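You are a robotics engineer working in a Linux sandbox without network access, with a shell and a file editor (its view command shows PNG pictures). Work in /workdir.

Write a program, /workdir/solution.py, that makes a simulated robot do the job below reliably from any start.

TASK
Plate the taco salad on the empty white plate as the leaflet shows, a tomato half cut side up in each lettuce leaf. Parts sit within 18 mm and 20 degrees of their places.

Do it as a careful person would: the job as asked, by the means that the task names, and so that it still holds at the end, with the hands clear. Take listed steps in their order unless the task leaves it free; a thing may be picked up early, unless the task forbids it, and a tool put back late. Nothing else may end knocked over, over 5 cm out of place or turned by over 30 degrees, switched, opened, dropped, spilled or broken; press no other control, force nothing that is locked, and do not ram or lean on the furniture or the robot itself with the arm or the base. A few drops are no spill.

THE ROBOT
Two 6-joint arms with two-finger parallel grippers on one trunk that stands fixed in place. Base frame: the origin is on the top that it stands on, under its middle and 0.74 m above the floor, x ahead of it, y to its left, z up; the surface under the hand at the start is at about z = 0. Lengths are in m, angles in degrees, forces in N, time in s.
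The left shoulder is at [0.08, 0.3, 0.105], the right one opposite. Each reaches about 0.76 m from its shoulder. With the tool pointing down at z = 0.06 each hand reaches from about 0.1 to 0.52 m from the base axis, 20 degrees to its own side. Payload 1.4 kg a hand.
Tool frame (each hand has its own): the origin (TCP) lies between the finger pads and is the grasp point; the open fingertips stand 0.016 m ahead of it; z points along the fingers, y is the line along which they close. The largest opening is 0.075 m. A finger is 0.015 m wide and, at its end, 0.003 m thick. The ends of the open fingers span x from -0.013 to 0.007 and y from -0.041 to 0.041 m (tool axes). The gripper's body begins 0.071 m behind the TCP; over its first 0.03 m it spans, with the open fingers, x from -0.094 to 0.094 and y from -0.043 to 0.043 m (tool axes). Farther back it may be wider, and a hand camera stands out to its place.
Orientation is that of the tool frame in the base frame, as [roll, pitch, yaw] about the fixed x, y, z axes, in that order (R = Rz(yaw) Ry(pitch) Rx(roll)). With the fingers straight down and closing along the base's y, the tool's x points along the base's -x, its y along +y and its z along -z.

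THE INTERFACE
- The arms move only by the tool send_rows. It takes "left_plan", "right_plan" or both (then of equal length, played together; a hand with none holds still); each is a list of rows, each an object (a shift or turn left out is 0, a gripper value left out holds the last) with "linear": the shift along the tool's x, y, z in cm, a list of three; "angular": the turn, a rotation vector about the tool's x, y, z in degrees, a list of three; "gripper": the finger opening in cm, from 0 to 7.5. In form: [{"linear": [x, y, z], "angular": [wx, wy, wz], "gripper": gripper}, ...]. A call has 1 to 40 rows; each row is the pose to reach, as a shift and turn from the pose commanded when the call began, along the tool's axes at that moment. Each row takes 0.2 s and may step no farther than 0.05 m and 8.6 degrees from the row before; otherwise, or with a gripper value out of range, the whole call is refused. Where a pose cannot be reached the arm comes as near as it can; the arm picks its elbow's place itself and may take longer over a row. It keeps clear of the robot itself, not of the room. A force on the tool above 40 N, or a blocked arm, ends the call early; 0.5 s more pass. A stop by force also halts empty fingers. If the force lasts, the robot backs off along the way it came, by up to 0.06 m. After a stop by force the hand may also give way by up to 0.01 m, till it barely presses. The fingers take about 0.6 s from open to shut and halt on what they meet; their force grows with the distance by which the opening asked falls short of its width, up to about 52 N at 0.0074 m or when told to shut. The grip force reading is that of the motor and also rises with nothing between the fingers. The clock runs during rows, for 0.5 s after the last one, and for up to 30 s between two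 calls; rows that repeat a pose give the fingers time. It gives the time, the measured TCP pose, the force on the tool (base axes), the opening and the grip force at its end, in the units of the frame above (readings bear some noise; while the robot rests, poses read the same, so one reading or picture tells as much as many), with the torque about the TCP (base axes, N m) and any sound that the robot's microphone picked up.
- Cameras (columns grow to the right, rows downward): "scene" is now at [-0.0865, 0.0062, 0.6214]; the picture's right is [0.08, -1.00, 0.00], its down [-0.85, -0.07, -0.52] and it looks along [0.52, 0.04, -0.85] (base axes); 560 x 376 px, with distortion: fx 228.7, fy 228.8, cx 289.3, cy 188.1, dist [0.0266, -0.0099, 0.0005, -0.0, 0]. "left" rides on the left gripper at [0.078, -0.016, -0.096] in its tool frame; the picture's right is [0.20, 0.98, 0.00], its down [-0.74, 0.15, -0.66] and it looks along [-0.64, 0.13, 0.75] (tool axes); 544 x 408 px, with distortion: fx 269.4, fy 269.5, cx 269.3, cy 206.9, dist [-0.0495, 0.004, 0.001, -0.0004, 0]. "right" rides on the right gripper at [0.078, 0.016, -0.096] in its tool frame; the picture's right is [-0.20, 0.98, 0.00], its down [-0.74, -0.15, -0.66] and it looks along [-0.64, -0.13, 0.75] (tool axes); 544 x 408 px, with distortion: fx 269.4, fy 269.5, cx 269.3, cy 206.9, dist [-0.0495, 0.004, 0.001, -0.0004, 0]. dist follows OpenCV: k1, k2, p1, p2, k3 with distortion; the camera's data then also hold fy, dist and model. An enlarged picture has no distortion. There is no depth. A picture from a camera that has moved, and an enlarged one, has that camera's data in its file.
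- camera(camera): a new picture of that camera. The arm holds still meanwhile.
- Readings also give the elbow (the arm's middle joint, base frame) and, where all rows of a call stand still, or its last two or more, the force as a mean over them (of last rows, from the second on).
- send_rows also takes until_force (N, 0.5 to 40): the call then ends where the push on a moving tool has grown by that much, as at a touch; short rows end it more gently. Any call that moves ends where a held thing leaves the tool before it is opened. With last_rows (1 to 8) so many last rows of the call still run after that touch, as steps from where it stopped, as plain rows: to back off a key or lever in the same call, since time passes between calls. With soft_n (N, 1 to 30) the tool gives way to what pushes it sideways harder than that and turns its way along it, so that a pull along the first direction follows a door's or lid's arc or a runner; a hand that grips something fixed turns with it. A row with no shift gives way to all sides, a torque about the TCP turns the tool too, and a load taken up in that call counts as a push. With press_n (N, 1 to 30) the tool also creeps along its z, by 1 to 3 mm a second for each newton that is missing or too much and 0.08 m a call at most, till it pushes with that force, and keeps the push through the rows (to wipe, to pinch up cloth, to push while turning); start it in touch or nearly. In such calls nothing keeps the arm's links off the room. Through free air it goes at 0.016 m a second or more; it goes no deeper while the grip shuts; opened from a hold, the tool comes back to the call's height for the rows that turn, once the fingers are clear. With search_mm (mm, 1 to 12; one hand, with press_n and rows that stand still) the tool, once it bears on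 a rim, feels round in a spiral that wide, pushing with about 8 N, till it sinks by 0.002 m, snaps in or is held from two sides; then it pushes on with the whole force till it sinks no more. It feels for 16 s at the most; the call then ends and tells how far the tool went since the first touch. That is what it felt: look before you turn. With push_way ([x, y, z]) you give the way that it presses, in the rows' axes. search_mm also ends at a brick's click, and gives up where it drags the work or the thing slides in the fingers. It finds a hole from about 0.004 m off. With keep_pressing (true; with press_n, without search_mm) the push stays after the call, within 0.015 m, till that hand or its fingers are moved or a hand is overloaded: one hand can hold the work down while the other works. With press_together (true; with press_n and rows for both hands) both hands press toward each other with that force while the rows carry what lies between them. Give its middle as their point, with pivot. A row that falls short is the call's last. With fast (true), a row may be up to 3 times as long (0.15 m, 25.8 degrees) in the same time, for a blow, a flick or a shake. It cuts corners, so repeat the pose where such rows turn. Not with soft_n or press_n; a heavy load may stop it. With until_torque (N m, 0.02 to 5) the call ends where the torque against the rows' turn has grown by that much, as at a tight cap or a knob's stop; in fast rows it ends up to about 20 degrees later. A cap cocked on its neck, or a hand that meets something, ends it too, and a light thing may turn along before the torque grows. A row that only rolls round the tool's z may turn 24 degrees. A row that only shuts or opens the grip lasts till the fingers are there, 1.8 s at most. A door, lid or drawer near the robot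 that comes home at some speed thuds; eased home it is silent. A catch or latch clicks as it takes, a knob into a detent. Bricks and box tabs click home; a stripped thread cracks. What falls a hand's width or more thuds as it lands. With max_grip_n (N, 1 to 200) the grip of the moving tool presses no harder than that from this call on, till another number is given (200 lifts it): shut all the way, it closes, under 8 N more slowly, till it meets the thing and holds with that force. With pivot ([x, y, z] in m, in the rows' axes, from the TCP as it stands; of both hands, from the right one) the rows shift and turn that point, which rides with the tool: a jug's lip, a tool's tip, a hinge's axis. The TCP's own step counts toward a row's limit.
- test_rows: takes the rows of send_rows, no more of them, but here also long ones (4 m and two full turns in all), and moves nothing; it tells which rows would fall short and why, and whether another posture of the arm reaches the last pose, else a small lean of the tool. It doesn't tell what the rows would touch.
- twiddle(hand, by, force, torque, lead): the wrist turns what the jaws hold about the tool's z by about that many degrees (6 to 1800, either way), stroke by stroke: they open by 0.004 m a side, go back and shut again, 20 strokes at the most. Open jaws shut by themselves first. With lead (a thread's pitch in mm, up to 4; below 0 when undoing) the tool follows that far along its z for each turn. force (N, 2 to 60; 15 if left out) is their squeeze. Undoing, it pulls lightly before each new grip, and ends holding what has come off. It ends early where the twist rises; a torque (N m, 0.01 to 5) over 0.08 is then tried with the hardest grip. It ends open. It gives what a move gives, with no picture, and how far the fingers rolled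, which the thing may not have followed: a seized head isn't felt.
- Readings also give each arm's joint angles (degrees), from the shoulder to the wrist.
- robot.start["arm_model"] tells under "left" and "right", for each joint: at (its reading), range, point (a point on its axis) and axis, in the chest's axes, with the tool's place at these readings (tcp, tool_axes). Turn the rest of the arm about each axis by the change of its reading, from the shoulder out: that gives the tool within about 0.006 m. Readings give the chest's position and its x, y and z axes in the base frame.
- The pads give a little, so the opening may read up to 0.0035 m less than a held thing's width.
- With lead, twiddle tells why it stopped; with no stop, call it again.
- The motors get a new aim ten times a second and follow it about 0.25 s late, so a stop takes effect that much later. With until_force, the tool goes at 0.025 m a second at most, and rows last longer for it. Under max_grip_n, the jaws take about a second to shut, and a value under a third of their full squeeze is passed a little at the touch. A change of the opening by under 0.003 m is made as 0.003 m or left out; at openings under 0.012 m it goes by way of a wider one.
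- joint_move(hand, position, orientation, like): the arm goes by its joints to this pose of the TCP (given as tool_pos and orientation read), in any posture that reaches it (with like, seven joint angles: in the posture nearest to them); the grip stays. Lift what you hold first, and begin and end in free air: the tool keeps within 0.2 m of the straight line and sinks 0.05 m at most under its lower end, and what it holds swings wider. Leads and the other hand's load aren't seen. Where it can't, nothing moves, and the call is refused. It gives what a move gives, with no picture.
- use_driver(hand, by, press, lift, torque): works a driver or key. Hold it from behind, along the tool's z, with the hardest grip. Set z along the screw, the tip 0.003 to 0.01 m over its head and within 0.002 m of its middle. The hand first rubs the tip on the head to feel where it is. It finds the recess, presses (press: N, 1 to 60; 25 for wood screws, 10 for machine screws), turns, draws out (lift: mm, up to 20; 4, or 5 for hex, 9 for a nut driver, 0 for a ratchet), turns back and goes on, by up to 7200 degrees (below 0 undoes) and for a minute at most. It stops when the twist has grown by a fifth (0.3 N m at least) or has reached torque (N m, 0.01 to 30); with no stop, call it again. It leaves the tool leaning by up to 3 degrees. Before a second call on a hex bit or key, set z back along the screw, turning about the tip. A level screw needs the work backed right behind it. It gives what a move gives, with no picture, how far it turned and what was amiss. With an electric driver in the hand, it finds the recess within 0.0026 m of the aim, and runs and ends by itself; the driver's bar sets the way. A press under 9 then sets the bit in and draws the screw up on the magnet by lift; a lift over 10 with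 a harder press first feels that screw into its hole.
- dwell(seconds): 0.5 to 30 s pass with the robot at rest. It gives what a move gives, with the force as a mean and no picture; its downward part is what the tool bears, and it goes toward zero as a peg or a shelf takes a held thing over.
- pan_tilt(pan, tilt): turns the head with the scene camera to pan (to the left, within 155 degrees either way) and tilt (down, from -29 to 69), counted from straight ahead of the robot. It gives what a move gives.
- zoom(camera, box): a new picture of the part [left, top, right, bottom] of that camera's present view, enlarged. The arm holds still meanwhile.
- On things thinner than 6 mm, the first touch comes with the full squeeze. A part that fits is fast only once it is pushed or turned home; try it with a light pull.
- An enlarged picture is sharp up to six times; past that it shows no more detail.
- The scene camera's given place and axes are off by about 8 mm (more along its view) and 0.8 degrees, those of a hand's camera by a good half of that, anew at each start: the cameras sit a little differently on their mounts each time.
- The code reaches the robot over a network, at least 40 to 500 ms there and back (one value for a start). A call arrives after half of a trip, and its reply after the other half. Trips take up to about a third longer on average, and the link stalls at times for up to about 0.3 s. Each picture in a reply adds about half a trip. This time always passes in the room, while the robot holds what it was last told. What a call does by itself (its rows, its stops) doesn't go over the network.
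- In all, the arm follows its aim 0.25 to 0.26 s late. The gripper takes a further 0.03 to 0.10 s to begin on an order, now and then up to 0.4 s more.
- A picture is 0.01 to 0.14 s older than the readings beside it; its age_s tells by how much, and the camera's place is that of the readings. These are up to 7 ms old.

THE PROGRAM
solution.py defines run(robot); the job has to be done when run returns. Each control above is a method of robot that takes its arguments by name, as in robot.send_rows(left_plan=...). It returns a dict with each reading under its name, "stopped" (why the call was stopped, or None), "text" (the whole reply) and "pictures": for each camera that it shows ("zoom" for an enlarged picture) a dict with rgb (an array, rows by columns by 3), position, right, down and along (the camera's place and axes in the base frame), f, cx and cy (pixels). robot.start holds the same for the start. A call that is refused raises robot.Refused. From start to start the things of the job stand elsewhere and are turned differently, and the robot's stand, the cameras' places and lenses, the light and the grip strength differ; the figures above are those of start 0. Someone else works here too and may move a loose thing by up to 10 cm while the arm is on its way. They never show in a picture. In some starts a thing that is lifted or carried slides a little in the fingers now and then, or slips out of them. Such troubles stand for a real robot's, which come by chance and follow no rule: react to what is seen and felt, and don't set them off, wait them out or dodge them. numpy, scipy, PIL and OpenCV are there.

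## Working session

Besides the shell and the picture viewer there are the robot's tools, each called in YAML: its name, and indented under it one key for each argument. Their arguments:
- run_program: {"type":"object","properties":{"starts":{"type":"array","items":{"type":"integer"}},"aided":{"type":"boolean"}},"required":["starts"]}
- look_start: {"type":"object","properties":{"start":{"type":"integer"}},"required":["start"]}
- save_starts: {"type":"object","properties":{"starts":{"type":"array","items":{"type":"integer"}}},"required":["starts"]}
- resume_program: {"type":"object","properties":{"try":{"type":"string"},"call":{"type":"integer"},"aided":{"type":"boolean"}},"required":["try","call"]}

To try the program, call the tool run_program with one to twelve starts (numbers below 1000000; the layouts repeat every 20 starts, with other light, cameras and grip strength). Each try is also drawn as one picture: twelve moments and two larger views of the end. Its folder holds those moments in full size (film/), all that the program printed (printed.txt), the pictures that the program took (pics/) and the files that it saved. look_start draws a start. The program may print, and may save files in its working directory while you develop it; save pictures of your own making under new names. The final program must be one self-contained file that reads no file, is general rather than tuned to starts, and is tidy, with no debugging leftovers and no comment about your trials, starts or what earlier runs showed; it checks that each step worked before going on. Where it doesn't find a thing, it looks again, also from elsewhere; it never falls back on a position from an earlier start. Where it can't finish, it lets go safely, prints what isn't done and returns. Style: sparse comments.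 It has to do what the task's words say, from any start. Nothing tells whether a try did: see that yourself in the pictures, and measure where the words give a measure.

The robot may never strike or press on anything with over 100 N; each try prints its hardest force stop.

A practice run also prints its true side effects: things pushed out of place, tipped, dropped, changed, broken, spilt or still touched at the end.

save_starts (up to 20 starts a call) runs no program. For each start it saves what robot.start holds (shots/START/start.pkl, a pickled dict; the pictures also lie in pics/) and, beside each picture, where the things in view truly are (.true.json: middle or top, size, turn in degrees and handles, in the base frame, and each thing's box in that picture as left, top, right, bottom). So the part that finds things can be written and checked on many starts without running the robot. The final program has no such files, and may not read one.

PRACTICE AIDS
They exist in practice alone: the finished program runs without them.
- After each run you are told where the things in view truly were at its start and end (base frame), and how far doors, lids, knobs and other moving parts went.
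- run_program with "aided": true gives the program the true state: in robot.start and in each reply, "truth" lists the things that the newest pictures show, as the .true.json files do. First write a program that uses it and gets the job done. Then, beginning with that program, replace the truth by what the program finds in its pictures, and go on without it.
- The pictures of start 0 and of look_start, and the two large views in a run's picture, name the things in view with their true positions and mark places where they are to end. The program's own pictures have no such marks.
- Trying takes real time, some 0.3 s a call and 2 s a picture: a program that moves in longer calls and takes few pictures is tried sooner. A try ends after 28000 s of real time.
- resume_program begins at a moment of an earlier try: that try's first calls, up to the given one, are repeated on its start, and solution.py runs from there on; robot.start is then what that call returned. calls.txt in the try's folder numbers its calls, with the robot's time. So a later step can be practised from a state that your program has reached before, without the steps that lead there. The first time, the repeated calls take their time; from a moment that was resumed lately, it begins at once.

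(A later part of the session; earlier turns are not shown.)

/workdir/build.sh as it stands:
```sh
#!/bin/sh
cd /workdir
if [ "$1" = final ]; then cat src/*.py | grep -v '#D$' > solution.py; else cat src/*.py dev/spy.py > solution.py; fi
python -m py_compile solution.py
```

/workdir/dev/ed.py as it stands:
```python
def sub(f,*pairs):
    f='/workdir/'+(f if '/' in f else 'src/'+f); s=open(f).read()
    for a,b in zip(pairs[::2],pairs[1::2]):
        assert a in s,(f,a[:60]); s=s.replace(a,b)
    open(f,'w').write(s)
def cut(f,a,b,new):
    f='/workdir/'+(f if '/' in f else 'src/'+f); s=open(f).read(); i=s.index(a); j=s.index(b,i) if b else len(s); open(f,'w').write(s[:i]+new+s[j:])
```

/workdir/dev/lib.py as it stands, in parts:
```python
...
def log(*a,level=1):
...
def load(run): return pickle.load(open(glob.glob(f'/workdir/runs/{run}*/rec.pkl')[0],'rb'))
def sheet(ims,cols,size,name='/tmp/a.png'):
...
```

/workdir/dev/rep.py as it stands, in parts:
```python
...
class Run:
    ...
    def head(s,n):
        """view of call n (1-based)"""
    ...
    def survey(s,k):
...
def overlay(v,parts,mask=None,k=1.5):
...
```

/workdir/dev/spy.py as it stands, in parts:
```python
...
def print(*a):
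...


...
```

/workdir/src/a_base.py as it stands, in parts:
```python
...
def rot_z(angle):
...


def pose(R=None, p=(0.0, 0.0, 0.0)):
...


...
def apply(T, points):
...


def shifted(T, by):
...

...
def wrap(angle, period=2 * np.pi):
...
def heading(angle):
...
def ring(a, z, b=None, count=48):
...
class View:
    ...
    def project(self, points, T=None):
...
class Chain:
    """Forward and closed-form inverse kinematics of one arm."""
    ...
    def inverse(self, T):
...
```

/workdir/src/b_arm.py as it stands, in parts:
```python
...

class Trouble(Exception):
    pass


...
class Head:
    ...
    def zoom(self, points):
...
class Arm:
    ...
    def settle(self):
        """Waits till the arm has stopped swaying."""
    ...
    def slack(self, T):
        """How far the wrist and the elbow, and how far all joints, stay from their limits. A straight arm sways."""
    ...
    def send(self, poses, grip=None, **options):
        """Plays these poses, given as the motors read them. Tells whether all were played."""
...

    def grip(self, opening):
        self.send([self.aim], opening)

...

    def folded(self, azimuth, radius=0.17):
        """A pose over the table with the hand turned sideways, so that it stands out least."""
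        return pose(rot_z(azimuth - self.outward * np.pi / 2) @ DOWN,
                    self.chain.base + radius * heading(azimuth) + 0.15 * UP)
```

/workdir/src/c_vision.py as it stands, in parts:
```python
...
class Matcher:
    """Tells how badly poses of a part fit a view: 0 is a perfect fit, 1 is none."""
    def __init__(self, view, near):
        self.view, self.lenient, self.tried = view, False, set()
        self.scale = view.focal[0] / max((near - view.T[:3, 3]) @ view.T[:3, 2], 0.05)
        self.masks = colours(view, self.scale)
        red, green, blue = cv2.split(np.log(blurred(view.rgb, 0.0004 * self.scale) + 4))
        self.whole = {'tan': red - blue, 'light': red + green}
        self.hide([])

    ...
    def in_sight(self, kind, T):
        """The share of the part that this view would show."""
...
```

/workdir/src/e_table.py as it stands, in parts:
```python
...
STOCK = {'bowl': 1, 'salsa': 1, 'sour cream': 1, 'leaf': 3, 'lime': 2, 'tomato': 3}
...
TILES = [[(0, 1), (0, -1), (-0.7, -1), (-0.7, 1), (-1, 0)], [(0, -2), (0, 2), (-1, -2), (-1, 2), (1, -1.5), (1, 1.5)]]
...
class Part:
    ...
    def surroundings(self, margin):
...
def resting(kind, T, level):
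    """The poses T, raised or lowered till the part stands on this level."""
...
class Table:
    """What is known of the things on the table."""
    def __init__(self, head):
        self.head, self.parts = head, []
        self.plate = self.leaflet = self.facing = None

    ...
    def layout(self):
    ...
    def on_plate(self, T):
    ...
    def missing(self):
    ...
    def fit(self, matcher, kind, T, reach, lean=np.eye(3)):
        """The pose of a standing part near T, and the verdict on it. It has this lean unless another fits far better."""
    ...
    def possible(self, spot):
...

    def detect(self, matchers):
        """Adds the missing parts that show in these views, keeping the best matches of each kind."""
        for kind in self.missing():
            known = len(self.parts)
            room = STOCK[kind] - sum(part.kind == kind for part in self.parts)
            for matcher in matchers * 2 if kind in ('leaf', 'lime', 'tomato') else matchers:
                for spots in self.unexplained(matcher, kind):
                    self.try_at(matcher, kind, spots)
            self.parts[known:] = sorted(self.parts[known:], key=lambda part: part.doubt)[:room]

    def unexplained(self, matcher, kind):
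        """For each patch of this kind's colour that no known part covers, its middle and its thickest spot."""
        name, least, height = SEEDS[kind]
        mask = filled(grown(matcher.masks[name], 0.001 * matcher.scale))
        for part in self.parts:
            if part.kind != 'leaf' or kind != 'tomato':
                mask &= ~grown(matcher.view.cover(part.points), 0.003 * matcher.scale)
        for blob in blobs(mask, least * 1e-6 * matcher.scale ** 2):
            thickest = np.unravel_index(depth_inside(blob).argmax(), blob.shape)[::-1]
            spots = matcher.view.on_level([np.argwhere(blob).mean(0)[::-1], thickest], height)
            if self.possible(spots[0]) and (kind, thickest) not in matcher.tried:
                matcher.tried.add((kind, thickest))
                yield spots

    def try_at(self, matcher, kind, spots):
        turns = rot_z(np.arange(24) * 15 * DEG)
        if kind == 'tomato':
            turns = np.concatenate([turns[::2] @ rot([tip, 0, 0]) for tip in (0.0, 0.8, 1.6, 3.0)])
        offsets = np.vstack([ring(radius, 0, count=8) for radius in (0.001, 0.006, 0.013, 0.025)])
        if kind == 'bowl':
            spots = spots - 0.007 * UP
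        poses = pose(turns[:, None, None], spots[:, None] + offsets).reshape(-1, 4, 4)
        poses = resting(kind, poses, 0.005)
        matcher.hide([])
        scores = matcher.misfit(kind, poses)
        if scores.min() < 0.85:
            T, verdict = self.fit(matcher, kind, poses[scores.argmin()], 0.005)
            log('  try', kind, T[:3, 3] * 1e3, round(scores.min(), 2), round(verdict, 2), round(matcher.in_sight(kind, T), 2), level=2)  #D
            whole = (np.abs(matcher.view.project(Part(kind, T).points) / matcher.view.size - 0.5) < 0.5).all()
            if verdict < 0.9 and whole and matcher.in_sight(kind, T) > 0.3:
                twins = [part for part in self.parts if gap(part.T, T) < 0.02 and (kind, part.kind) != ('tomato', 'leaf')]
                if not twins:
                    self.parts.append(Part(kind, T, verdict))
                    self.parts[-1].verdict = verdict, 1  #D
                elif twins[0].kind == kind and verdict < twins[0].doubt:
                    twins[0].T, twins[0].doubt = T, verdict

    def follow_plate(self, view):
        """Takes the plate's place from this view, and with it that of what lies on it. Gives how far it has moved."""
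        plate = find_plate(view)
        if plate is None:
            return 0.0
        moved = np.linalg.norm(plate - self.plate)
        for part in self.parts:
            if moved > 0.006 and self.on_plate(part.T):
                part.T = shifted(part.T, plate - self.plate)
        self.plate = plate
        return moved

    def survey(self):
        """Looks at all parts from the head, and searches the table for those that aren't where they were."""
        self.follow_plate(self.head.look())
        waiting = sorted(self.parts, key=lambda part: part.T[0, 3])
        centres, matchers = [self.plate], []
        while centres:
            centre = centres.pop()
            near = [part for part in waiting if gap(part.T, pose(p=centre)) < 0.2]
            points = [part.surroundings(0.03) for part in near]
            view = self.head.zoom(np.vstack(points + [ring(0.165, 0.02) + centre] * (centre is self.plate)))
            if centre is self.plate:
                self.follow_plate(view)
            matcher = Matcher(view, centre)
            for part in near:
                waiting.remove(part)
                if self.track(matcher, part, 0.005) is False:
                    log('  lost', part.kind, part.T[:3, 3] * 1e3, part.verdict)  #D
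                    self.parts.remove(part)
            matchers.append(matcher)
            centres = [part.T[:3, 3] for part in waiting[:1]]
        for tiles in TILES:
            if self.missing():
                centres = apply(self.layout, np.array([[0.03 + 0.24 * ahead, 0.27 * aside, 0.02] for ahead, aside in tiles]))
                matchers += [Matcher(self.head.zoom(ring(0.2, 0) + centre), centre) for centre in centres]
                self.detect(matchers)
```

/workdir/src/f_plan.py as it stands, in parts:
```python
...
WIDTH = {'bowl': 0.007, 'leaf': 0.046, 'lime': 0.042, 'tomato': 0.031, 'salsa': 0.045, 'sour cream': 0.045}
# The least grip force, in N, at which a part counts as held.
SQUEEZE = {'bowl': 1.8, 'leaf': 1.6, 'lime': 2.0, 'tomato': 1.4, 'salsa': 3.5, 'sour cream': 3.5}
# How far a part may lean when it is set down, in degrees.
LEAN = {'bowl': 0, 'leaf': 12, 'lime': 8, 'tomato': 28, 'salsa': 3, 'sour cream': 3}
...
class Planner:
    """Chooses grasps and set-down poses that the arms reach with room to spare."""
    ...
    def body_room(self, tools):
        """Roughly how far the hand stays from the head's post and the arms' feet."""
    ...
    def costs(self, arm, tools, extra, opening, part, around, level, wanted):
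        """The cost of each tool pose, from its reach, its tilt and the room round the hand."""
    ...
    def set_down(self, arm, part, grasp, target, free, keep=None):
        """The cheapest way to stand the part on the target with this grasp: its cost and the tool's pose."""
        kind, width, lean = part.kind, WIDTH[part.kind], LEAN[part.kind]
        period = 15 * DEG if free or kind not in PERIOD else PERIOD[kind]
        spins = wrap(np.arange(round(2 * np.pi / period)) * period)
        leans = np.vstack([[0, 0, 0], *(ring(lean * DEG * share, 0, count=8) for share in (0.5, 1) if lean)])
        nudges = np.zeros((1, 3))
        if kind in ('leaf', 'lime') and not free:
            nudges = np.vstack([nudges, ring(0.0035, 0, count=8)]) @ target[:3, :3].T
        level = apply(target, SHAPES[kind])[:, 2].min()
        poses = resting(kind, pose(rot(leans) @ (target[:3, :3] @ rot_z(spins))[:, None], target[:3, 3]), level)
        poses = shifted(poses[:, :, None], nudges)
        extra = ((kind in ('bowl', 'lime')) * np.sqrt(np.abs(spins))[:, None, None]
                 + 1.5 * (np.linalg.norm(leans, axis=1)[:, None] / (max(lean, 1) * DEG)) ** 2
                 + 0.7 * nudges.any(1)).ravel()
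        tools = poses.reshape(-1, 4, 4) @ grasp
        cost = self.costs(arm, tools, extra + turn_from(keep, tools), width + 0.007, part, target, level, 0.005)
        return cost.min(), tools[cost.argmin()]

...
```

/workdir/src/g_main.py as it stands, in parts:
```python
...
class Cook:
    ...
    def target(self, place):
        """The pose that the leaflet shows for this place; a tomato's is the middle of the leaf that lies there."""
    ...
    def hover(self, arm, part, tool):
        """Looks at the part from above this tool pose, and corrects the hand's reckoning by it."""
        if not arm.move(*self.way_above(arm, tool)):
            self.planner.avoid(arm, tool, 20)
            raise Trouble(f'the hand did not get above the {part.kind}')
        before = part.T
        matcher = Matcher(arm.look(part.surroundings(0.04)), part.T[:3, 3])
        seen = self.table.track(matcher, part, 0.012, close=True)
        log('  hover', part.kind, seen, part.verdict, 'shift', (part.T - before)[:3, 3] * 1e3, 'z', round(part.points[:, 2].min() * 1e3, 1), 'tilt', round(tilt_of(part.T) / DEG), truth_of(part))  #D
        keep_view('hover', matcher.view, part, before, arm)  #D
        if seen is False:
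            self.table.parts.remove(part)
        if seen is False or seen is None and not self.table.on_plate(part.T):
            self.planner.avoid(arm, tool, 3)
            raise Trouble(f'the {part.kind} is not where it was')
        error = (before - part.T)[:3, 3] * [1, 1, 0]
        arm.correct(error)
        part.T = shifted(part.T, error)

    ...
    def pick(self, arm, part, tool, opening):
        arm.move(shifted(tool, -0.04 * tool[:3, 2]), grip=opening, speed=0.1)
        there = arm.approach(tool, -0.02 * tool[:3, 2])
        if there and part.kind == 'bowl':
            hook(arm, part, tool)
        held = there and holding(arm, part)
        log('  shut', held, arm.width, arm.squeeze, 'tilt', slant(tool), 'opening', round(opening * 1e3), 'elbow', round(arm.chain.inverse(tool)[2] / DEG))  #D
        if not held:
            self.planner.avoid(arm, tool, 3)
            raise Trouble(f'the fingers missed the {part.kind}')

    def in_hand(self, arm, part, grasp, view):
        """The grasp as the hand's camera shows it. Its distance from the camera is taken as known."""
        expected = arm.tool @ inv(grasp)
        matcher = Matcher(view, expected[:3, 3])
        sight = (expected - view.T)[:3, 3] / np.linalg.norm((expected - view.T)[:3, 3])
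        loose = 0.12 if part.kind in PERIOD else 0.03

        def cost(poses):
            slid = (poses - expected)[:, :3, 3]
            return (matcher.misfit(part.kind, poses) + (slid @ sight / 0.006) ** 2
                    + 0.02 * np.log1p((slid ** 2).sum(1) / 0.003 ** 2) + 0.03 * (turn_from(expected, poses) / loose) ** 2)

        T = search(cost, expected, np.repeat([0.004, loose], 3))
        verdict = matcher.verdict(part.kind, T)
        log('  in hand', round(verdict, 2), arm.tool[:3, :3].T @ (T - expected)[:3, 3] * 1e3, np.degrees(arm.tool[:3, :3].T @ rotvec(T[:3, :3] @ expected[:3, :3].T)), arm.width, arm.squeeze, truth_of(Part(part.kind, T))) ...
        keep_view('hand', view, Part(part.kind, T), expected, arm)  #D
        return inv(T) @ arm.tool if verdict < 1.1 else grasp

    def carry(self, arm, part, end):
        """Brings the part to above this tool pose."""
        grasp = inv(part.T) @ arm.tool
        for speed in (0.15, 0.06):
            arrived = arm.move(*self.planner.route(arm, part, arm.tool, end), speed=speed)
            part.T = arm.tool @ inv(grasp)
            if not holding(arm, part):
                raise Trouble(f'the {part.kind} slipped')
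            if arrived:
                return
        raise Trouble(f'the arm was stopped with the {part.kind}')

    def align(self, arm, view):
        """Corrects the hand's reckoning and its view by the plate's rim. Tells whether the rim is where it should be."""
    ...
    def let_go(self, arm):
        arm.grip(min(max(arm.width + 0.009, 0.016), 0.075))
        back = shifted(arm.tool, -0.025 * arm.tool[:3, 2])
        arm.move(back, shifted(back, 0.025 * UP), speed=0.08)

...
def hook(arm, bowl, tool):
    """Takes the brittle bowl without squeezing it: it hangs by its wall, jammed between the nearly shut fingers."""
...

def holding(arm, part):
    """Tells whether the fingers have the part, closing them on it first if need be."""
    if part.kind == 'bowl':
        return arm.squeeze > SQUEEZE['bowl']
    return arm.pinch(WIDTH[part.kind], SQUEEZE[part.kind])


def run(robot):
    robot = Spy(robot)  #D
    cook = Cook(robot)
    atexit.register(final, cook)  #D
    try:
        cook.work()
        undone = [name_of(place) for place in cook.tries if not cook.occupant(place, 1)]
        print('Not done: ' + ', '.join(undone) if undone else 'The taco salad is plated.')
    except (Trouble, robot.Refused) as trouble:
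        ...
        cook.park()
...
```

```bash
cd /workdir/dev; cat > /tmp/e.py <<'E'
import sys; sys.path.insert(0,'/workdir/dev')
from ed import *
cut('b_arm.py','    def grip(self, opening):','    def folded(','''    def grip(self, opening, **options):
        self.send([self.aim], opening, **options)

    def pinch(self, width):
        """Closes on soft food in the gripper's least steps. Longer ones, or one more from a touch, would crush it."""
        opening = width + 0.0062
        for _ in range(4):
            self.grip(opening)
            for _ in range(6):
                if self.squeeze < TOUCH and self.width > width - 0.008:
                    self.grip(self.width - 0.0024)
                    log('  step', self.width, self.squeeze, level=2)  #D
            if not TOUCH <= self.squeeze < 1.8:
                return
            log('  touch', self.width * 1e3, self.squeeze)  #D
            opening = self.width + 0.0036 + 0.0007 * self.squeeze

    def release(self):
        self.grip(np.clip(self.width + 0.009, 0.016, 0.075))
        self.send([self.aim], max_grip_n=200)

''')
sub('b_arm.py','''class Trouble(Exception):''','''TOUCH = 0.55


class Trouble(Exception):''')
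cut('f_plan.py','# The least grip force','# How far a part may lean','''# The grip force, in N, for the parts that are firm enough to shut on.
SQUEEZE = {'lime': 4, 'salsa': 6, 'sour cream': 6}
''')
cut('f_plan.py',"        spins = wrap(np.arange(round","        nudges = np.zeros((1, 3))",'''        spins = wrap(np.arange(round(2 * np.pi / period)) * period)
        twists, sizes = np.zeros(1), [lean / 2, lean] if lean else []
        if keep is not None:
            twists, sizes = np.radians([0, -6, 6] if period > 1 else [0]), [*sizes, lean + 3, lean + 7]
        leans = np.vstack([[0, 0, 0], *(ring(size * DEG, 0, count=8) for size in sizes)])
''')
sub('f_plan.py',"""        poses = resting(kind, pose(rot(leans) @ (target[:3, :3] @ rot_z(spins))[:, None], target[:3, 3]), level)
        poses = shifted(poses[:, :, None], nudges)
        extra = ((kind in ('bowl', 'lime')) * np.sqrt(np.abs(spins))[:, None, None]
                 + 1.5 * (np.linalg.norm(leans, axis=1)[:, None] / (max(lean, 1) * DEG)) ** 2
                 + 0.7 * nudges.any(1)).ravel()
""","""        turns = target[:3, :3] @ rot_z(np.add.outer(spins, twists).ravel())
        poses = resting(kind, pose(rot(leans) @ turns[:, None], target[:3, 3]), level)
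        poses = shifted(poses[:, :, None], nudges)
        turning = np.add.outer((kind in ('bowl', 'lime')) * np.sqrt(np.abs(spins)), 2.0 * (twists != 0))
        leaning = 1.5 * (np.linalg.norm(leans, axis=1) / (max(lean, 4) * DEG)) ** 2
        extra = (turning.reshape(-1, 1, 1) + leaning[:, None] + 0.7 * nudges.any(1)).ravel()
""",'''The cheapest way to stand the part on the target with this grasp: its cost and the tool's pose."""''','''The cheapest way to stand the part on the target with this grasp: its cost and the tool's pose.

        Given a planned pose to keep near, it may twist and lean more, as the grasp is never quite the planned one."""''')
cut('g_main.py',"        if there and part.kind == 'bowl':","        log('  shut'",'''        if there:
            close_on(arm, part, tool)
        held = there and holding(arm, part)
''')
sub('g_main.py','''        return inv(T) @ arm.tool if verdict < 1.1 else grasp
''','''        if verdict > 1.1 and not holding(arm, part):
            raise Trouble(f'the {part.kind} slipped')
        return inv(T) @ arm.tool if verdict <= 1.1 else grasp
''','''            if not holding(arm, part):
                raise Trouble(f'the {part.kind} slipped')
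            if arrived:
                return
''','''            if arrived:
                return
            if not holding(arm, part):
                raise Trouble(f'the {part.kind} slipped')
''','''        arm.grip(min(max(arm.width + 0.009, 0.016), 0.075))
''','''        arm.release()
''')
cut('g_main.py','def holding(arm, part):','def run(robot)','''def close_on(arm, part, tool):
    if part.kind == 'bowl':
        hook(arm, part, tool)
    elif part.kind in SQUEEZE:
        arm.grip(0, max_grip_n=SQUEEZE[part.kind])
        arm.settle()
    else:
        arm.pinch(WIDTH[part.kind])


def holding(arm, part):
    if part.kind == 'bowl':
        return arm.squeeze > 1.8
    return arm.squeeze >= TOUCH and -0.011 < arm.width - WIDTH[part.kind] < 0.005


''')
E
python /tmp/e.py; cd ..; ./build.sh; cat dev/t_surv.py dev/lib.py; sed -e 's/  */ /g' -e 's/\[ /[/g' runs/064_start2/log.txt | cut -c1-150 | grep -n -A8 "hover lime" | head -60
```

```text
from rep import *
import lib
def replay(run,k=0,verb=2):
    R=Run(run); vs,plate,parts=R.survey(k)
    t=Table(None); t.plate,t.leaflet,t.facing=plate,R.leaflet,R.facing
    truth=R.calls[R.parts[k][0]-len(vs)][2].get('truth')
    ms=[]
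    for v in vs[1:]:
        c=v.on_level([v.size/2],0.02)[0]; ms.append(Matcher(v,c))
    return R,t,ms,truth
if __name__=='__main__':
    R,t,ms,truth=replay(sys.argv[1]); lib.VERB=2
    t.missing=lambda:['bowl']; t.detect(ms)
    print([(p.T[:3,3]*1e3,p.doubt,yaw_of(p.T)/DEG,tilt_of(p.T)/DEG) for p in t.parts])
    b=[x for x in truth if 'bowl' in x['name']][0]; print(b)
    T=pose(rot_z(np.radians(b['yaw'])),b['centre']); ims=[]
    for M in ms:
        for TT in [T]+[p.T for p in t.parts]:
            if M.in_sight('bowl',TT)>.9:
                T2,v=t.fit(M,'bowl',TT,0.012); print(T2[:3,3]*1e3,v,M.shown,yaw_of(T2)/DEG)
                ims.append(crop(M.view,'bowl',[T2],f'{v:.2f}',M.masks['green'],400)); ims.append(crop(M.view,'bowl',[T2],f'{v:.2f}',M.masks['meat'],400))
    sheet(ims[:8],4,(400,400))
import pickle,glob,sys,os
for _f in sorted(glob.glob('/workdir/src/[a-y]_*.py')): exec(compile(open(_f).read(),_f,'exec'))
VERB=1
def log(*a,level=1):
    if level<=VERB: print(*a)
np.set_printoptions(linewidth=200,suppress=True,precision=1,legacy='1.25')
def load(run): return pickle.load(open(glob.glob(f'/workdir/runs/{run}*/rec.pkl')[0],'rb'))
def sheet(ims,cols,size,name='/tmp/a.png'):
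    ims=[cv2.resize(np.ascontiguousarray(i[...,::-1]),size,interpolation=cv2.INTER_AREA) for i in ims]
    while len(ims)%cols: ims.append(ims[0]*0)
    cv2.imwrite(name,np.vstack([np.hstack(ims[i:i+cols]) for i in range(0,len(ims),cols)]))
class FakeRobot:
    def __init__(s,st): s.start=st
RUNS=['006_start0']+['007_start%d'%s for s in (1,2,7,9,12,14,15,16,17)]
def loadr(run): return pickle.load(open(f'/workdir/runs/{run}/rec.pkl','rb'))
def white(rec,st,cam):
    r=[r for r in rec if r['cam']==cam and r['what'] in('all','calib')][0]
    v=View(r['pic']); m=v.cover(ring(0.08,0)+np.array(st['truth'][0]['centre']))&(v.rgb.max(2)>70)
    return np.median(v.rgb[m],0)
KIND={'filled tortilla bowl':'bowl','salsa pot':'salsa','sour cream pot':'sour cream','lettuce leaf':'leaf','vine tomato half':'tomato','lime wedge':'lime'}
def calibrated(run):
    """views with calibrated poses, truth shifted into the calibration's frame"""
    st,rec=loadr(run); seat,c=pickle.load(open(f'/tmp/cal_{run}.pkl','rb'))
    arms={s:Arm(FakeRobot(st),s) for s in c}; full=View(rec[0]['pic']); out=[]
    for r in rec:
        v=View(r['pic'])
        if r['cam']=='scene': v.T=full.given@seat@inv(full.given)@v.given
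        else:
            a=arms[r['cam']]; v.tool=a.true_pose(r['read'],c[a.side][0]); v.T=v.tool@c[a.side][1]@inv(r['read'])@v.given
        v.white=white(rec,st,r['cam']); r['view']=v
    return st,rec
149: hover lime True (0.22 1.00) shift [-4.8 -4.7 0.4] z 7.6 tilt 0 | err [-4.5 -2.7 0.6] yaw 4 ttilt 0 z 0.019
150- shut True 0.0407 5.9 tilt 0 opening 64 elbow 130
151- in hand 0.17 [0.8 -0.2 0.7] [0.1 -2.1 -1. ] 0.0407 6.0 | err [1.6 6.3 4.6] yaw 4 ttilt 2 z 0.065
152- rim [48, 48] 44 [-7.4 -8.4 -4.1]
153- set down 0.4 tilt 2 lean 4 off [0. 0. 1.3] elbow 58
154- rim [62, 61] 62 [-2.1 0.6 -0.3]
155- put (0.44 1.00) [-0.3 1. 1.1] yaw 0 tilt 0 | err [-5.3 -2.1 1.1] yaw 4 ttilt 0 z 0.018
156-SURVEY 543 11 worst bowl 0.9 lea2/7 lea3/5 tom4/2 tom6/3 tom3/3 sou2/1 sal2/1 lim4/4
157-options [(33.1, -115, 'r', False), (37.6, -115, 'r', True)]
--
162: hover lime True (0.78 1.00) shift [-3.8 -3.9 1.5] z 2.1 tilt 0 | err [-3.3 -2.5 2.1] yaw 4 ttilt 0 z 0.012
163- refused 35.7 -8
164-no grasp on the lime is in reach; looking again
165-SURVEY 558 11 worst bowl 0.9 lea2/6 lea2/5 tom4/2 tom6/3 tom3/3 sou2/1 sal2/1 lim4/4
166-options [(51.5, -115, 'r', False), (55.9, -115, 'r', True)]
167: hover lime True (0.79 1.00) shift [-4.2 -3.8 1.4] z 2.0 tilt 0 | err [-3.7 -2.2 2. ] yaw 3 ttilt 0 z 0.012
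168- refused 46.2 -8
169-no grasp on the lime is in reach; looking again
170-SURVEY 568 11 worst bowl 0.91 lea2/7 lea3/5 tom4/3 tom6/3 tom3/3 sou2/1 sal2/1 lim4/4
171-options [(61.8, -115, 'r', False), (66.3, -115, 'r', True)]
172: hover lime True (0.76 1.00) shift [-4.2 -3.8 1.6] z 2.1 tilt 0 | err [-3.7 -2.3 2.1] yaw 4 ttilt 0 z 0.012
173- refused 56.1 -8
174-no grasp on the lime is in reach; looking again
175-SURVEY 578 11 worst bowl 0.93 lea2/7 lea2/5 tom4/3 tom6/3 tom3/3 sou2/2 sal2/1 lim4/4
176-options [(69.4, -115, 'r', False), (73.9, -115, 'r', True)]
177- refused 67.8 -30
178-no grasp on the lime is in reach; looking again
179-SURVEY 583 11 worst bowl 0.89 lea2/7 lea2/5 tom4/3 tom6/3 tom3/3 sou2/1 sal2/1 lim4/4
180-options [(79.2, -115, 'r', False), (83.7, -115, 'r', True)]
181: hover lime True (0.54 1.00) shift [-3.6 -4.1 1.2] z -0.4 tilt 6 | err [-3. -2.7 1.7] yaw 4 ttilt 0 z 0.012
182- refused 72.3 -22
183-no grasp on the lime is in reach; looking again
184-SURVEY 593 11 worst bowl 0.89 lea2/6 lea2/5 tom4/2 tom6/3 tom3/3 sou2/1 sal2/1 lim4/4
185-options [(87.0, -115, 'r', False), (91.5, -115, 'r', True)]
186-no grasp on the lime is in reach; looking again
187-SURVEY 597 11 worst bowl 0.89 lea2/7 lea2/5 tom4/3 tom5/3 tom3/3 sou2/1 sal2/1 lim4/4
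188-options [(87.8, -115, 'r', False), (92.3, -115, 'r', True)]
189-no grasp on the lime is in reach; looking again
```

```bash
cd /workdir/dev; cat > /tmp/t.py <<'E'
import sys,json; sys.path.insert(0,'/workdir/dev')
from rep import *
for s in range(20):
    t=json.load(open(glob.glob(f'/workdir/shots/{s}/pics/*scene*.true.json')[0]))
    t=t if isinstance(t,list) else t.get('things',t)
    st=pickle.load(open(f'/workdir/shots/{s}/start.pkl','rb')); bases=[Chain(st,k).base for k in('left','right')]
    out=[]
    for x in t:
        if x['name'] in KIND:
            c=np.array(x.get('centre',x.get('middle'))); d=min(np.linalg.norm((c-b)[:2]) for b in bases)
            if d<0.2 or np.linalg.norm(c[:2])<0.2 or d>0.45: out.append(f"{KIND[x['name']]}({c[0]:.3f},{c[1]:.3f}) y{x['yaw']:.0f} d{d:.3f}")
    print(s,sum(x['name'] in KIND for x in t),*out)
r=Run('064_start2')
for c in r.calls[544:575]:
    if c[0]=='test_rows': print(c[2])
vs,plate,parts=r.survey(len(r.parts)-1)
sheet([overlay(vs[0],parts,k=2)],1,(1120,752))
E
python /tmp/t.py | cut -c1-250
```

```text
0 11 sour cream(0.167,0.245) y-65 d0.120 leaf(0.235,-0.225) y86 d0.190
1 11 salsa(0.209,0.302) y-145 d0.149 leaf(0.200,-0.220) y-49 d0.161
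2 11 salsa(0.255,0.320) y162 d0.196 lime(0.173,-0.238) y116 d0.129
3 11 sour cream(0.212,0.329) y1 d0.155 lime(0.176,-0.094) y147 d0.237
4 11 salsa(0.185,0.329) y0 d0.128
5 11 sour cream(0.210,0.354) y154 d0.160
6 11 salsa(0.187,0.357) y-104 d0.139 sour cream(0.165,0.431) y-22 d0.168 leaf(0.438,-0.052) y-150 d0.452
7 11 salsa(0.171,0.352) y-179 d0.123 sour cream(0.246,0.298) y31 d0.186 leaf(0.201,-0.167) y138 d0.194 lime(0.258,-0.303) y-84 d0.198
8 10 tomato(0.257,-0.319) y-175 d0.198 leaf(0.474,-0.115) y109 d0.453
9 10 salsa(0.203,0.310) y-92 d0.143
10 11 sour cream(0.203,0.326) y33 d0.145 lime(0.172,-0.078) y29 d0.249
11 11 salsa(0.199,0.296) y155 d0.139 leaf(0.164,-0.198) y-23 d0.146
12 11 leaf(0.240,-0.220) y163 d0.197
13 11 salsa(0.198,0.358) y83 d0.150 leaf(0.174,-0.079) y151 d0.249 lime(0.206,-0.205) y-84 d0.174
14 11 bowl(0.660,0.354) y-158 d0.603 sour cream(0.537,0.289) y-126 d0.477 leaf(0.169,0.037) y164 d0.285 tomato(0.044,-0.144) y-50 d0.157 tomato(0.201,-0.277) y-179 d0.143 tomato(0.170,-0.134) y-135 d0.199 lime(0.110,-0.117) y-135 d0.190 lime(0.072,-0
15 10
16 11 salsa(0.169,0.222) y-171 d0.134 sour cream(0.207,0.320) y19 d0.148 lime(0.175,-0.247) y-87 d0.127
17 11 salsa(0.166,0.307) y120 d0.106 sour cream(0.246,0.312) y126 d0.186
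18 10
19 11 salsa(0.246,0.296) y62 d0.186 sour cream(0.236,0.214) y-49 d0.196 leaf(0.200,-0.284) y23 d0.141 lime(0.208,-0.358) y-84 d0.159
{'stopped': None, 'every row is in reach': '', 'truth': [{'name': 'serving plate', 'centre': [0.322, 0.01, 0.012], 'size': [0.292, 0.292, 0.024], 'yaw': -89.0, 'tilt': 0, 'foot_top_z': [0.0, 0.024]}, {'name': 'filled tortilla bowl', 'centre': [0.476,
{'stopped': None, 'right hand would fall short': "row 33, 34, 35, 36 (row 33: the arm would meet the robot's body; short by 0.005 m and 0.0 degrees; no clear posture reaches the last pose from here; it does with the tool turned by [-13.0, -8.0, 2.0] 
{'stopped': None, 'every row is in reach': '', 'truth': [{'name': 'serving plate', 'centre': [0.322, 0.01, 0.012], 'size': [0.292, 0.292, 0.024], 'yaw': -89.0, 'tilt': 0, 'foot_top_z': [0.0, 0.024]}, {'name': 'filled tortilla bowl', 'centre': [0.476,
{'stopped': None, 'right hand would fall short': "row 33, 34, 35, 36 (row 33: the arm would meet the robot's body; short by 0.004 m and 0.0 degrees; no clear posture reaches the last pose from here; it does with the tool turned by [-13.0, -8.0, 2.0] 
{'stopped': None, 'every row is in reach': '', 'truth': [{'name': 'serving plate', 'centre': [0.322, 0.01, 0.012], 'size': [0.292, 0.292, 0.024], 'yaw': -89.0, 'tilt': 0, 'foot_top_z': [0.0, 0.024]}, {'name': 'filled tortilla bowl', 'centre': [0.476,
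{'stopped': None, 'right hand would fall short': "row 33, 34, 35, 36 (row 33: the arm would meet the robot's body; short by 0.005 m and 0.0 degrees; no clear posture reaches the last pose from here; it does with the tool turned by [-13.0, -8.0, 2.0] 
```

View /tmp/a.png

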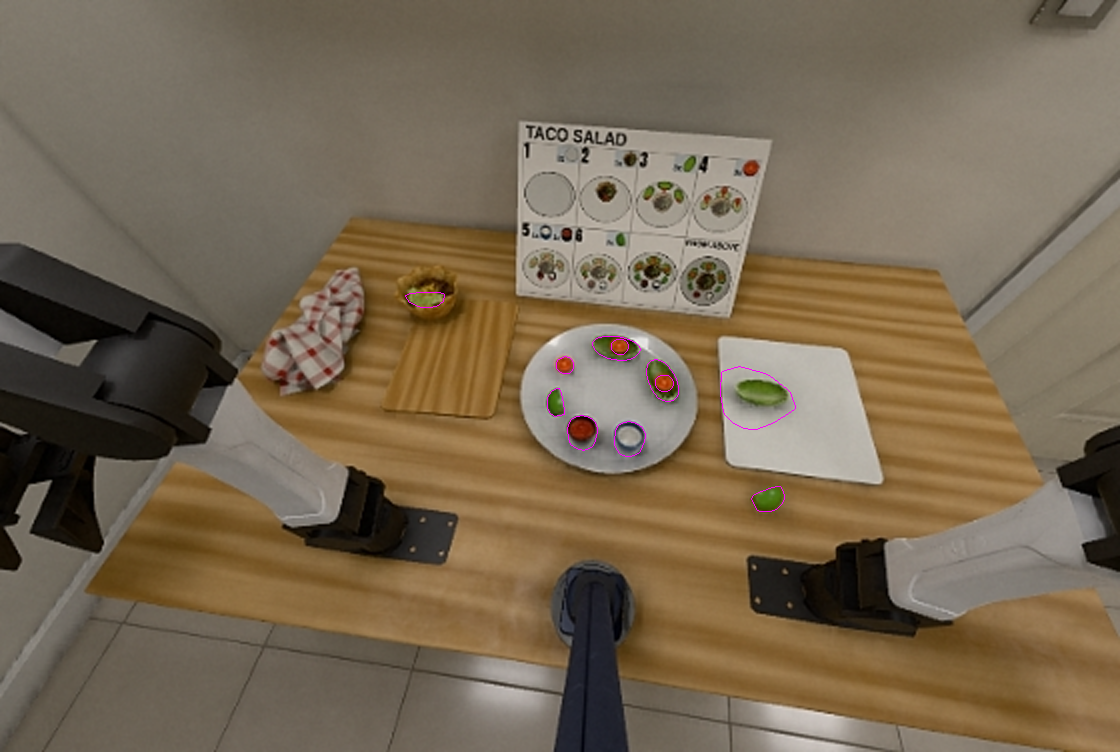

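```bash
cd /workdir/dev; cat t_plan.py | head -50; cat > /tmp/t.py <<'E'
import sys,json; sys.path.insert(0,'/workdir/dev')
from rep import *
r=Run('064_start2'); vs,plate,parts=r.survey(len(r.parts)-1)
t=Table(None); t.plate,t.leaflet,t.facing=plate,r.leaflet,r.facing
t.parts=[p for p in parts if p.kind!='bowl']; P=Planner(t,r.arms)
lime=[p for p in parts if p.kind=='lime' and not t.on_plate(p.T)][0]
target=resting('lime',t.layout@pose(rot_z(-205*DEG),CIRCLE*heading(-115*DEG)),FLOOR)
keys=[(s,ro,p) for s in (-90,90) for ro in(-5,0,5) for p in (-55,-45,-30,-20,-10,0,10,20,30,45,55)]
for a in r.arms:
    tools=(lime.T@GRASPS['lime'])[:,0]
    c=P.costs(a,tools,0,0.053,lime,lime.T,0,0.006)
    for k,T,ci,g in zip(keys,tools,c,GRASPS['lime'][:,0]):
        if k[1]==0 and a.slack(T)[1]>-12*DEG: print(a.side,k,round(ci,1),'slack',round(a.slack(T)[1]/DEG),'room',round(P.body_room(T)*1e3),np.degrees(a.chain.inverse(T)).round(),round(P.set_down(a,lime,g,target,False)[0],1))
for c in r.calls[544:600]:
    if c[0]=='test_rows' and 'right hand would fall short' in c[2]: print(c[2]['right hand would fall short'][20:])
E
python /tmp/t.py | cut -c1-250
```

```text
from lib import *
import json,time,lib
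def setup(s):
    T=json.load(open(glob.glob(f'../shots/{s}/pics/*scene*.true.json')[0])); T=T if isinstance(T,list) else T.get('things',T)
    st=pickle.load(open(f'../shots/{s}/start.pkl','rb')); c=Cook(FakeRobot(st)); t=c.table
    g=lambda n:[x for x in T if x['name']==n][0]
    t.plate=np.array(g('serving plate')['centre'])*[1,1,0]; L=g('plating leaflet')
    t.leaflet=pose(rot_z(np.radians(L['yaw']+90)),np.array(L['centre'])*[1,1,0])@pose(p=[-.095,0,0])
    t.facing=np.radians(-45 if s==14 else 0)
    for x in T:
        if x['name'] in KIND: t.parts.append(Part(KIND[x['name']],pose(rot_z(np.radians(x['yaw'])),x['centre'])))
    return c
lib.VERB=0
for s in map(int,sys.argv[1].split(',')):
    c=setup(s); out=[]; t0=time.time()
    for _ in range(24):
        pl=c.open_places()
        if not pl: break
        ch=c.choose(pl)
        if ch is None: c.tries[pl[0]]=5; out.append('none'); continue
        place,part,arm,spot=ch; tg=c.target(place) if spot is None else spot
        cost,tool=c.planner.transfer(arm,part,tg,spot is not None)
        if tool is None: out.append('FAIL'+part.kind); c.tries[place]=5; continue
        grasp=inv(part.T)@tool; c2,end=c.planner.set_down(arm,part,grasp,tg,spot is not None)
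        arm.width=WIDTH[part.kind]; r=c.planner.route(arm,part,tool,end)
        P=end@inv(grasp); room=c.planner.hand_room(end[None],arm.width+.007,part,tg)[0]
        out.append(f"{part.kind[:3]}{'' if spot is None else '~'}{arm.side[0].upper()}{cost:.0f}t{np.degrees(np.arccos(-tool[2,2])):.0f},{np.degrees(np.arccos(-end[2,2])):.0f}r{room*1e3:.0f}"+(f'B{b*1e3:.0f}' if (b:=c.planner.body_room(tool))<.02 else ''))
        part.T=resting(part.kind,pose(rot_z(yaw_of(P)),P[:3,3]),apply(tg,SHAPES[part.kind])[:,2].min())
    print(s,round(time.time()-t0),' '.join(out))
left (-90, 0, -10) 1095.3 slack -11 room -53 [ 77.  73.  14.  95. 100. 102.] 1004.6
left (-90, 0, 0) 1045.7 slack -9 room -32 [73. 73. 14. 93. 90. 98.] 1002.5
left (-90, 0, 10) 1014.1 slack -7 room -9 [70. 74. 14. 91. 80. 95.] 2.3
left (-90, 0, 20) 1004.9 slack -6 room 14 [67. 76. 14. 90. 70. 92.] 1.9
left (-90, 0, 30) 1005.9 slack -6 room 37 [64. 78. 14. 89. 60. 89.] 2.6
left (-90, 0, 45) 1008.2 slack -6 room 55 [61. 82. 14. 88. 45. 84.] 5.2
left (-90, 0, 55) 1010.3 slack -6 room 56 [60. 85. 14. 89. 35. 81.] 43.0
left (90, 0, -55) 1011.8 slack -6 room 52 [ 65.  77.  14.  89.  35. -91.] 10.1
left (90, 0, -45) 1009.4 slack -6 room 35 [ 67.  75.  14.  88.  45. -87.] 5.5
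left (90, 0, -30) 1006.7 slack -6 room 8 [ 72.  73.  14.  89.  60. -82.] 2.8
left (90, 0, -20) 1016.0 slack -6 room -11 [ 75.  73.  14.  90.  70. -79.] 1.6
left (90, 0, -10) 1042.1 slack -7 room -31 [ 79.  73.  14.  91.  80. -76.] 1.1
left (90, 0, 0) 1084.5 slack -8 room -50 [ 82.  74.  14.  92.  90. -73.] 0.7
left (90, 0, 10) 1139.4 slack -10 room -68 [ 85.  75.  14.  94.  99. -70.] 1.1
right (-90, 0, -45) 1209.7 slack -3 room -88 [ 40. -87. 168.  56. 100.  10.] 5.8
right (-90, 0, -30) 175.2 slack 11 room -80 [ 32. -59. 161.  48.  93.   6.] 2.9
right (-90, 0, -20) 134.7 slack 16 room -69 [ 30. -43. 156.  48.  92.   5.] 1.7
right (-90, 0, -10) 87.1 slack 23 room -53 [ 29. -30. 149.  50.  91.   4.] 1.0
right (-90, 0, 0) 39.5 slack 29 room -32 [ 28. -17. 143.  54.  90.   3.] 0.7
right (-90, 0, 10) 9.3 slack 26 room -9 [ 28.  -5. 137.  58.  90.   3.] 1.1
right (-90, 0, 20) 0.8 slack 20 room 14 [ 27.   6. 130.  64.  89.   2.] 1.7
right (-90, 0, 30) 1.9 slack 15 room 37 [ 27.  17. 124.  69.  89.   2.] 5.4
right (-90, 0, 45) 44.8 slack 6 room 55 [ 27.  32. 115.  78.  89.   1.] 1023.4
right (-90, 0, 55) 1007.3 slack 0 room 56 [ 27.  41. 110.  84.  88.   1.] 1056.8
row 33: the arm would meet the robot's body; short by 0.005 m and 0.0 degrees; no clear posture reaches the last pose from here; it does with the tool turned by [-13.0, -8.0, 2.0] degrees about the base axes)
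row 33: the arm would meet the robot's body; short by 0.004 m and 0.0 degrees; no clear posture reaches the last pose from here; it does with the tool turned by [-13.0, -8.0, 2.0] degrees about the base axes)
row 33: the arm would meet the robot's body; short by 0.005 m and 0.0 degrees; no clear posture reaches the last pose from here; it does with the tool turned by [-13.0, -8.0, 2.0] degrees about the base axes)
35, 36 (row 31: the arm would meet the robot's body; short by 0.007 m and 0.0 degrees; no clear posture reaches the last pose from here; it does with the tool turned by [-14.0, 4.0, -1.0] degrees about the base axes)
34, 35, 36 (row 30: the arm would meet the robot's body; short by 0.005 m and 0.0 degrees; no clear posture reaches the last pose from here; it does with the tool turned by [-15.0, 3.0, 0.0] degrees about the base axes)
```

```bash
cd /workdir/dev; cat > /tmp/e.py <<'E'
import sys; sys.path.insert(0,'/workdir/dev')
from ed import *
sub('c_vision.py',"self.view, self.lenient, self.tried = view, False, set()","self.view, self.lenient = view, False")
sub('e_table.py',"self.head, self.parts = head, []","self.head, self.parts, self.disproved = head, [], []")
cut('e_table.py','    def detect(self, matchers):','    def unexplained(','''    def detect(self, matchers):
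        """Adds the missing parts that show in these views, keeping the best matches of each kind."""
        for kind in self.missing():
            known, tried, cut_off = len(self.parts), set(), []
            room = STOCK[kind] - sum(part.kind == kind for part in self.parts)
            for matcher in matchers * 2 if kind in ('leaf', 'lime', 'tomato') else matchers:
                for spots in self.unexplained(matcher, kind):
                    if (matcher, *spots[1]) not in tried:
                        tried.add((matcher, *spots[1]))
                        cut_off += self.try_at(matcher, kind, spots)
            for part in cut_off:
                if not self.twin(part):
                    spot = part.T[:3, 3]
                    self.try_at(Matcher(self.head.zoom(part.surroundings(0.06)), spot), kind, spot[None])
            self.parts[known:] = sorted(self.parts[known:], key=lambda part: part.doubt)[:room]

    def twin(self, part):
        """The known part that lies where this one would."""
        return next((other for other in self.parts
                     if gap(other.T, part.T) < 0.02 and (part.kind, other.kind) != ('tomato', 'leaf')), None)

''')
sub('e_table.py',"""            if self.possible(spots[0]) and (kind, thickest) not in matcher.tried:
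                matcher.tried.add((kind, thickest))
""","""            if self.possible(spots[0]):
""","""    def try_at(self, matcher, kind, spots):
""",'''    def try_at(self, matcher, kind, spots):
        """Adds a part that fits near these spots; one that the picture's edge cuts off is given back instead."""
''')
cut('e_table.py','        if scores.min() < 0.85:','    def follow_plate','''        if scores.min() > 0.85:
            return []
        T, verdict = self.fit(matcher, kind, poses[scores.argmin()], 0.005)
        log('  try', kind, T[:3, 3] * 1e3, round(scores.min(), 2), round(verdict, 2), round(matcher.in_sight(kind, T), 2), level=2)  #D
        part = Part(kind, T, verdict + 0.4 * sum(old.kind == kind and gap(old.T, T) < 0.02 for old in self.disproved))
        if (np.abs(matcher.view.project(part.points) / matcher.view.size - 0.5) > 0.5).any():
            return [part] if verdict < 1 else []
        twin = self.twin(part)
        if verdict < 0.9 and matcher.in_sight(kind, T) > 0.3:
            part.verdict = verdict, 1  #D
            if twin is None:
                self.parts.append(part)
            elif twin.kind == kind and part.doubt < twin.doubt:
                twin.T, twin.doubt = T, part.doubt
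        return []

''')
cut('e_table.py','        for tiles in TILES:',None,'''        known = list(self.parts)
        for tiles in TILES:
            if self.missing() or any(part.doubt > 0.75 for part in self.parts[len(known):]):
                centres = [apply(self.layout, np.array([0.03 + 0.24 * x, 0.27 * y, 0.02])) for x, y in tiles]
                matchers += [Matcher(self.head.zoom(ring(0.2, 0) + centre), centre) for centre in centres]
                self.parts = list(known)
                self.detect(matchers)
''')
sub('g_main.py',"""            self.table.parts.remove(part)
        if seen is False or""","""            self.table.parts.remove(part)
            self.table.disproved.append(part)
        if seen is False or""")
E
python /tmp/e.py; cd ..; ./build.sh; for s in 12 7 34; do echo == $s; grep -B6 "looking again" runs/064_start$s/log.txt | grep -v "STOP\|SHORT" | sed -e 's/  */ /g' -e 's/\[ /[/g' | cut -c1-135; done; cd dev; python t_plan.py 2,16,10,14
```

```text
== 12
options [(4.4, None, 'l', False), (6.3, None, 'r', False)]
 hover bowl True (0.58 1.00) shift [-2.2 5.6 -0.3] z 3.0 tilt 5 | err [-5.1 -1.6 5.9] yaw -1 ttilt 0 z 0.027
 narrowed 0.0073 0.0
 canted 0.0075 0.1
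 canted 0.0065 0.1
 shut False 0.0065 0.1 tilt 23 opening 29 elbow 75
the fingers missed the bowl; looking again
--
 set down 0.2 tilt 1 lean 0 off [0. 0. -0.] elbow 92
 rim [60, 60] 60 [-0.4 -0. -0.1]
 put (0.07 1.00) [0.7 -1.6 -0.5] yaw -28 tilt 0 | err [-2.5 -9.4 -0.1] yaw 15 ttilt 0 z 0.017
SURVEY 289 11 worst tomato 0.95 bow3/5 lea2/4 lea2/9 lea2/5 tom2/4
options [(5.7, 0, 'r', False), (6.3, 68, 'r', False)]
 hover tomato True (0.22 1.00) shift [-11.2 2. 8.1] z 1.1 tilt 109 | err [-3.9 -5.7 7.2] yaw -26 ttilt 51 z 0.011
no grasp on the tomato is in reach; looking again
SURVEY 298 11 worst tomato 0.96 bow3/5 lea2/4 lea2/7 lea2/5 tom3/4
options [(5.7, 0, 'r', False), (6.3, 68, 'r', False)]
 hover tomato True (0.23 1.00) shift [-21.4 -2.9 7.1] z 0.7 tilt 105 | err [-14.2 -10.4 6.5] yaw -76 ttilt 51 z 0.011
no grasp on the tomato is in reach; looking again
--
 set down 2.1 tilt 26 lean 14 off [0. 0. -0.] elbow 75
 rim [55, 55] 53 [-0.9 0.2 0.1]
 put (0.20 0.22) [-0.8 0.4 0. ] yaw -45 tilt 0 | err [-1.1 -9.7 0.4] yaw 28 ttilt 0 z 0.017
SURVEY 336 11 worst tomato 1.15 bow3/5 lea2/4 lea2/7 lea2/5 tom0/1 tom3/4
options [(6.9, 68, 'l', False), (11.0, 68, 'l', True)]
 hover tomato False (1.72 0.87) shift [0. 0. 0.] z 6.6 tilt 62 | err [-170.9 519.4 0.7] yaw 74 ttilt 0 z 0.017
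the tomato is not where it was; looking again
== 7
 rim [79, 79] 78 [-0.3 0.5 -0.9]
 put (0.28 0.99) [-2.6 -0.9 -0.1] yaw 1 tilt 0 | err [-3.7 -11.9 -0.1] yaw -1 ttilt 0 z 0.033
SURVEY 71 11 worst leaf 0.62 bow2/2
options [(2.3, -68, 'r', False), (2.7, -68, 'r', False)]
 hover leaf True (0.51 1.00) shift [-11.8 -3.3 1. ] z 8.7 tilt 0 | err [-11.8 -11.2 1.2] yaw -0 ttilt 0 z 0.018
 shut False 0.0369 0.1 tilt 8 opening 68 elbow 118
the fingers missed the leaf; looking again
== 34
options [(3.4, 0, 'l', False), (4.0, 68, 'l', False)]
 refused 0.1 25
 refused 0.1 22
 refused 1.4 9
 refused 2.0 9
 refused 4.8 13
no grasp on the tomato is in reach; looking again
2 4 bow~L5t26,26r24 bowL3t26,26r54 leaR1t8,8r4 leaR2t13,18r4 leaR4t10,22r5 tomR0t0,0r5 tomR0t10,10r5 tomR1t10,10r5 souL0t0,0r23 salL0t0,0r6 limR0t0,0r6 lim~R2t20,20r5B13 limL1t5,2r7
16 4 bowL4t28,28r54 leaR1t8,8r4 leaR2t13,18r4 leaR4t10,22r5 tomR0t0,nanr5 tomR0t10,10r5 tomR1t10,14r5 salL0t4,4r6B9 souL0t0,0r6B20 limR0t0,0r6 lim~R4t20,16r12B5 limR1t10,10r6
10 4 bow~L2t26,26r13 bowL2t26,26r45 leaR1t8,8r4 leaL2t10,12r3 leaL4t20,18r3 tomR0t0,0r5 tomR4t10,23r2 tom~R0t0,0r33 tomL0t0,0r5 salL0t0,0r6 souL0t0,0r8B17 limL0t10,10r6 limR4t20,22r3
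14 5 bowL3t26,26r54 leaR1t8,8r4 leaL2t13,13r3 leaR4t13,18r3 tomL0t0,0r5B16 tomL0t10,10r5B13 tom~R0t0,0r4B14 tomL0t0,0r5 salL0t0,0r6 souL0t0,0r6 limL0t0,0r6 limL1t10,10r6B9/workdir/dev/t_plan.py:27: RuntimeWarning: invalid value encountered in arccos
  out.append(f"{part.kind[:3]}{'' if spot is None else '~'}{arm.side[0].upper()}{cost:.0f}t{np.degrees(np.arccos(-tool[2,2])):.0f},{np.degrees(np.arccos(-end[2,2])):.0f}r{room*1e3:.0f}"+(f'B{b*1e3:.0f}' if (b:=c.planner.body_room(tool))<.02 else ''))
```

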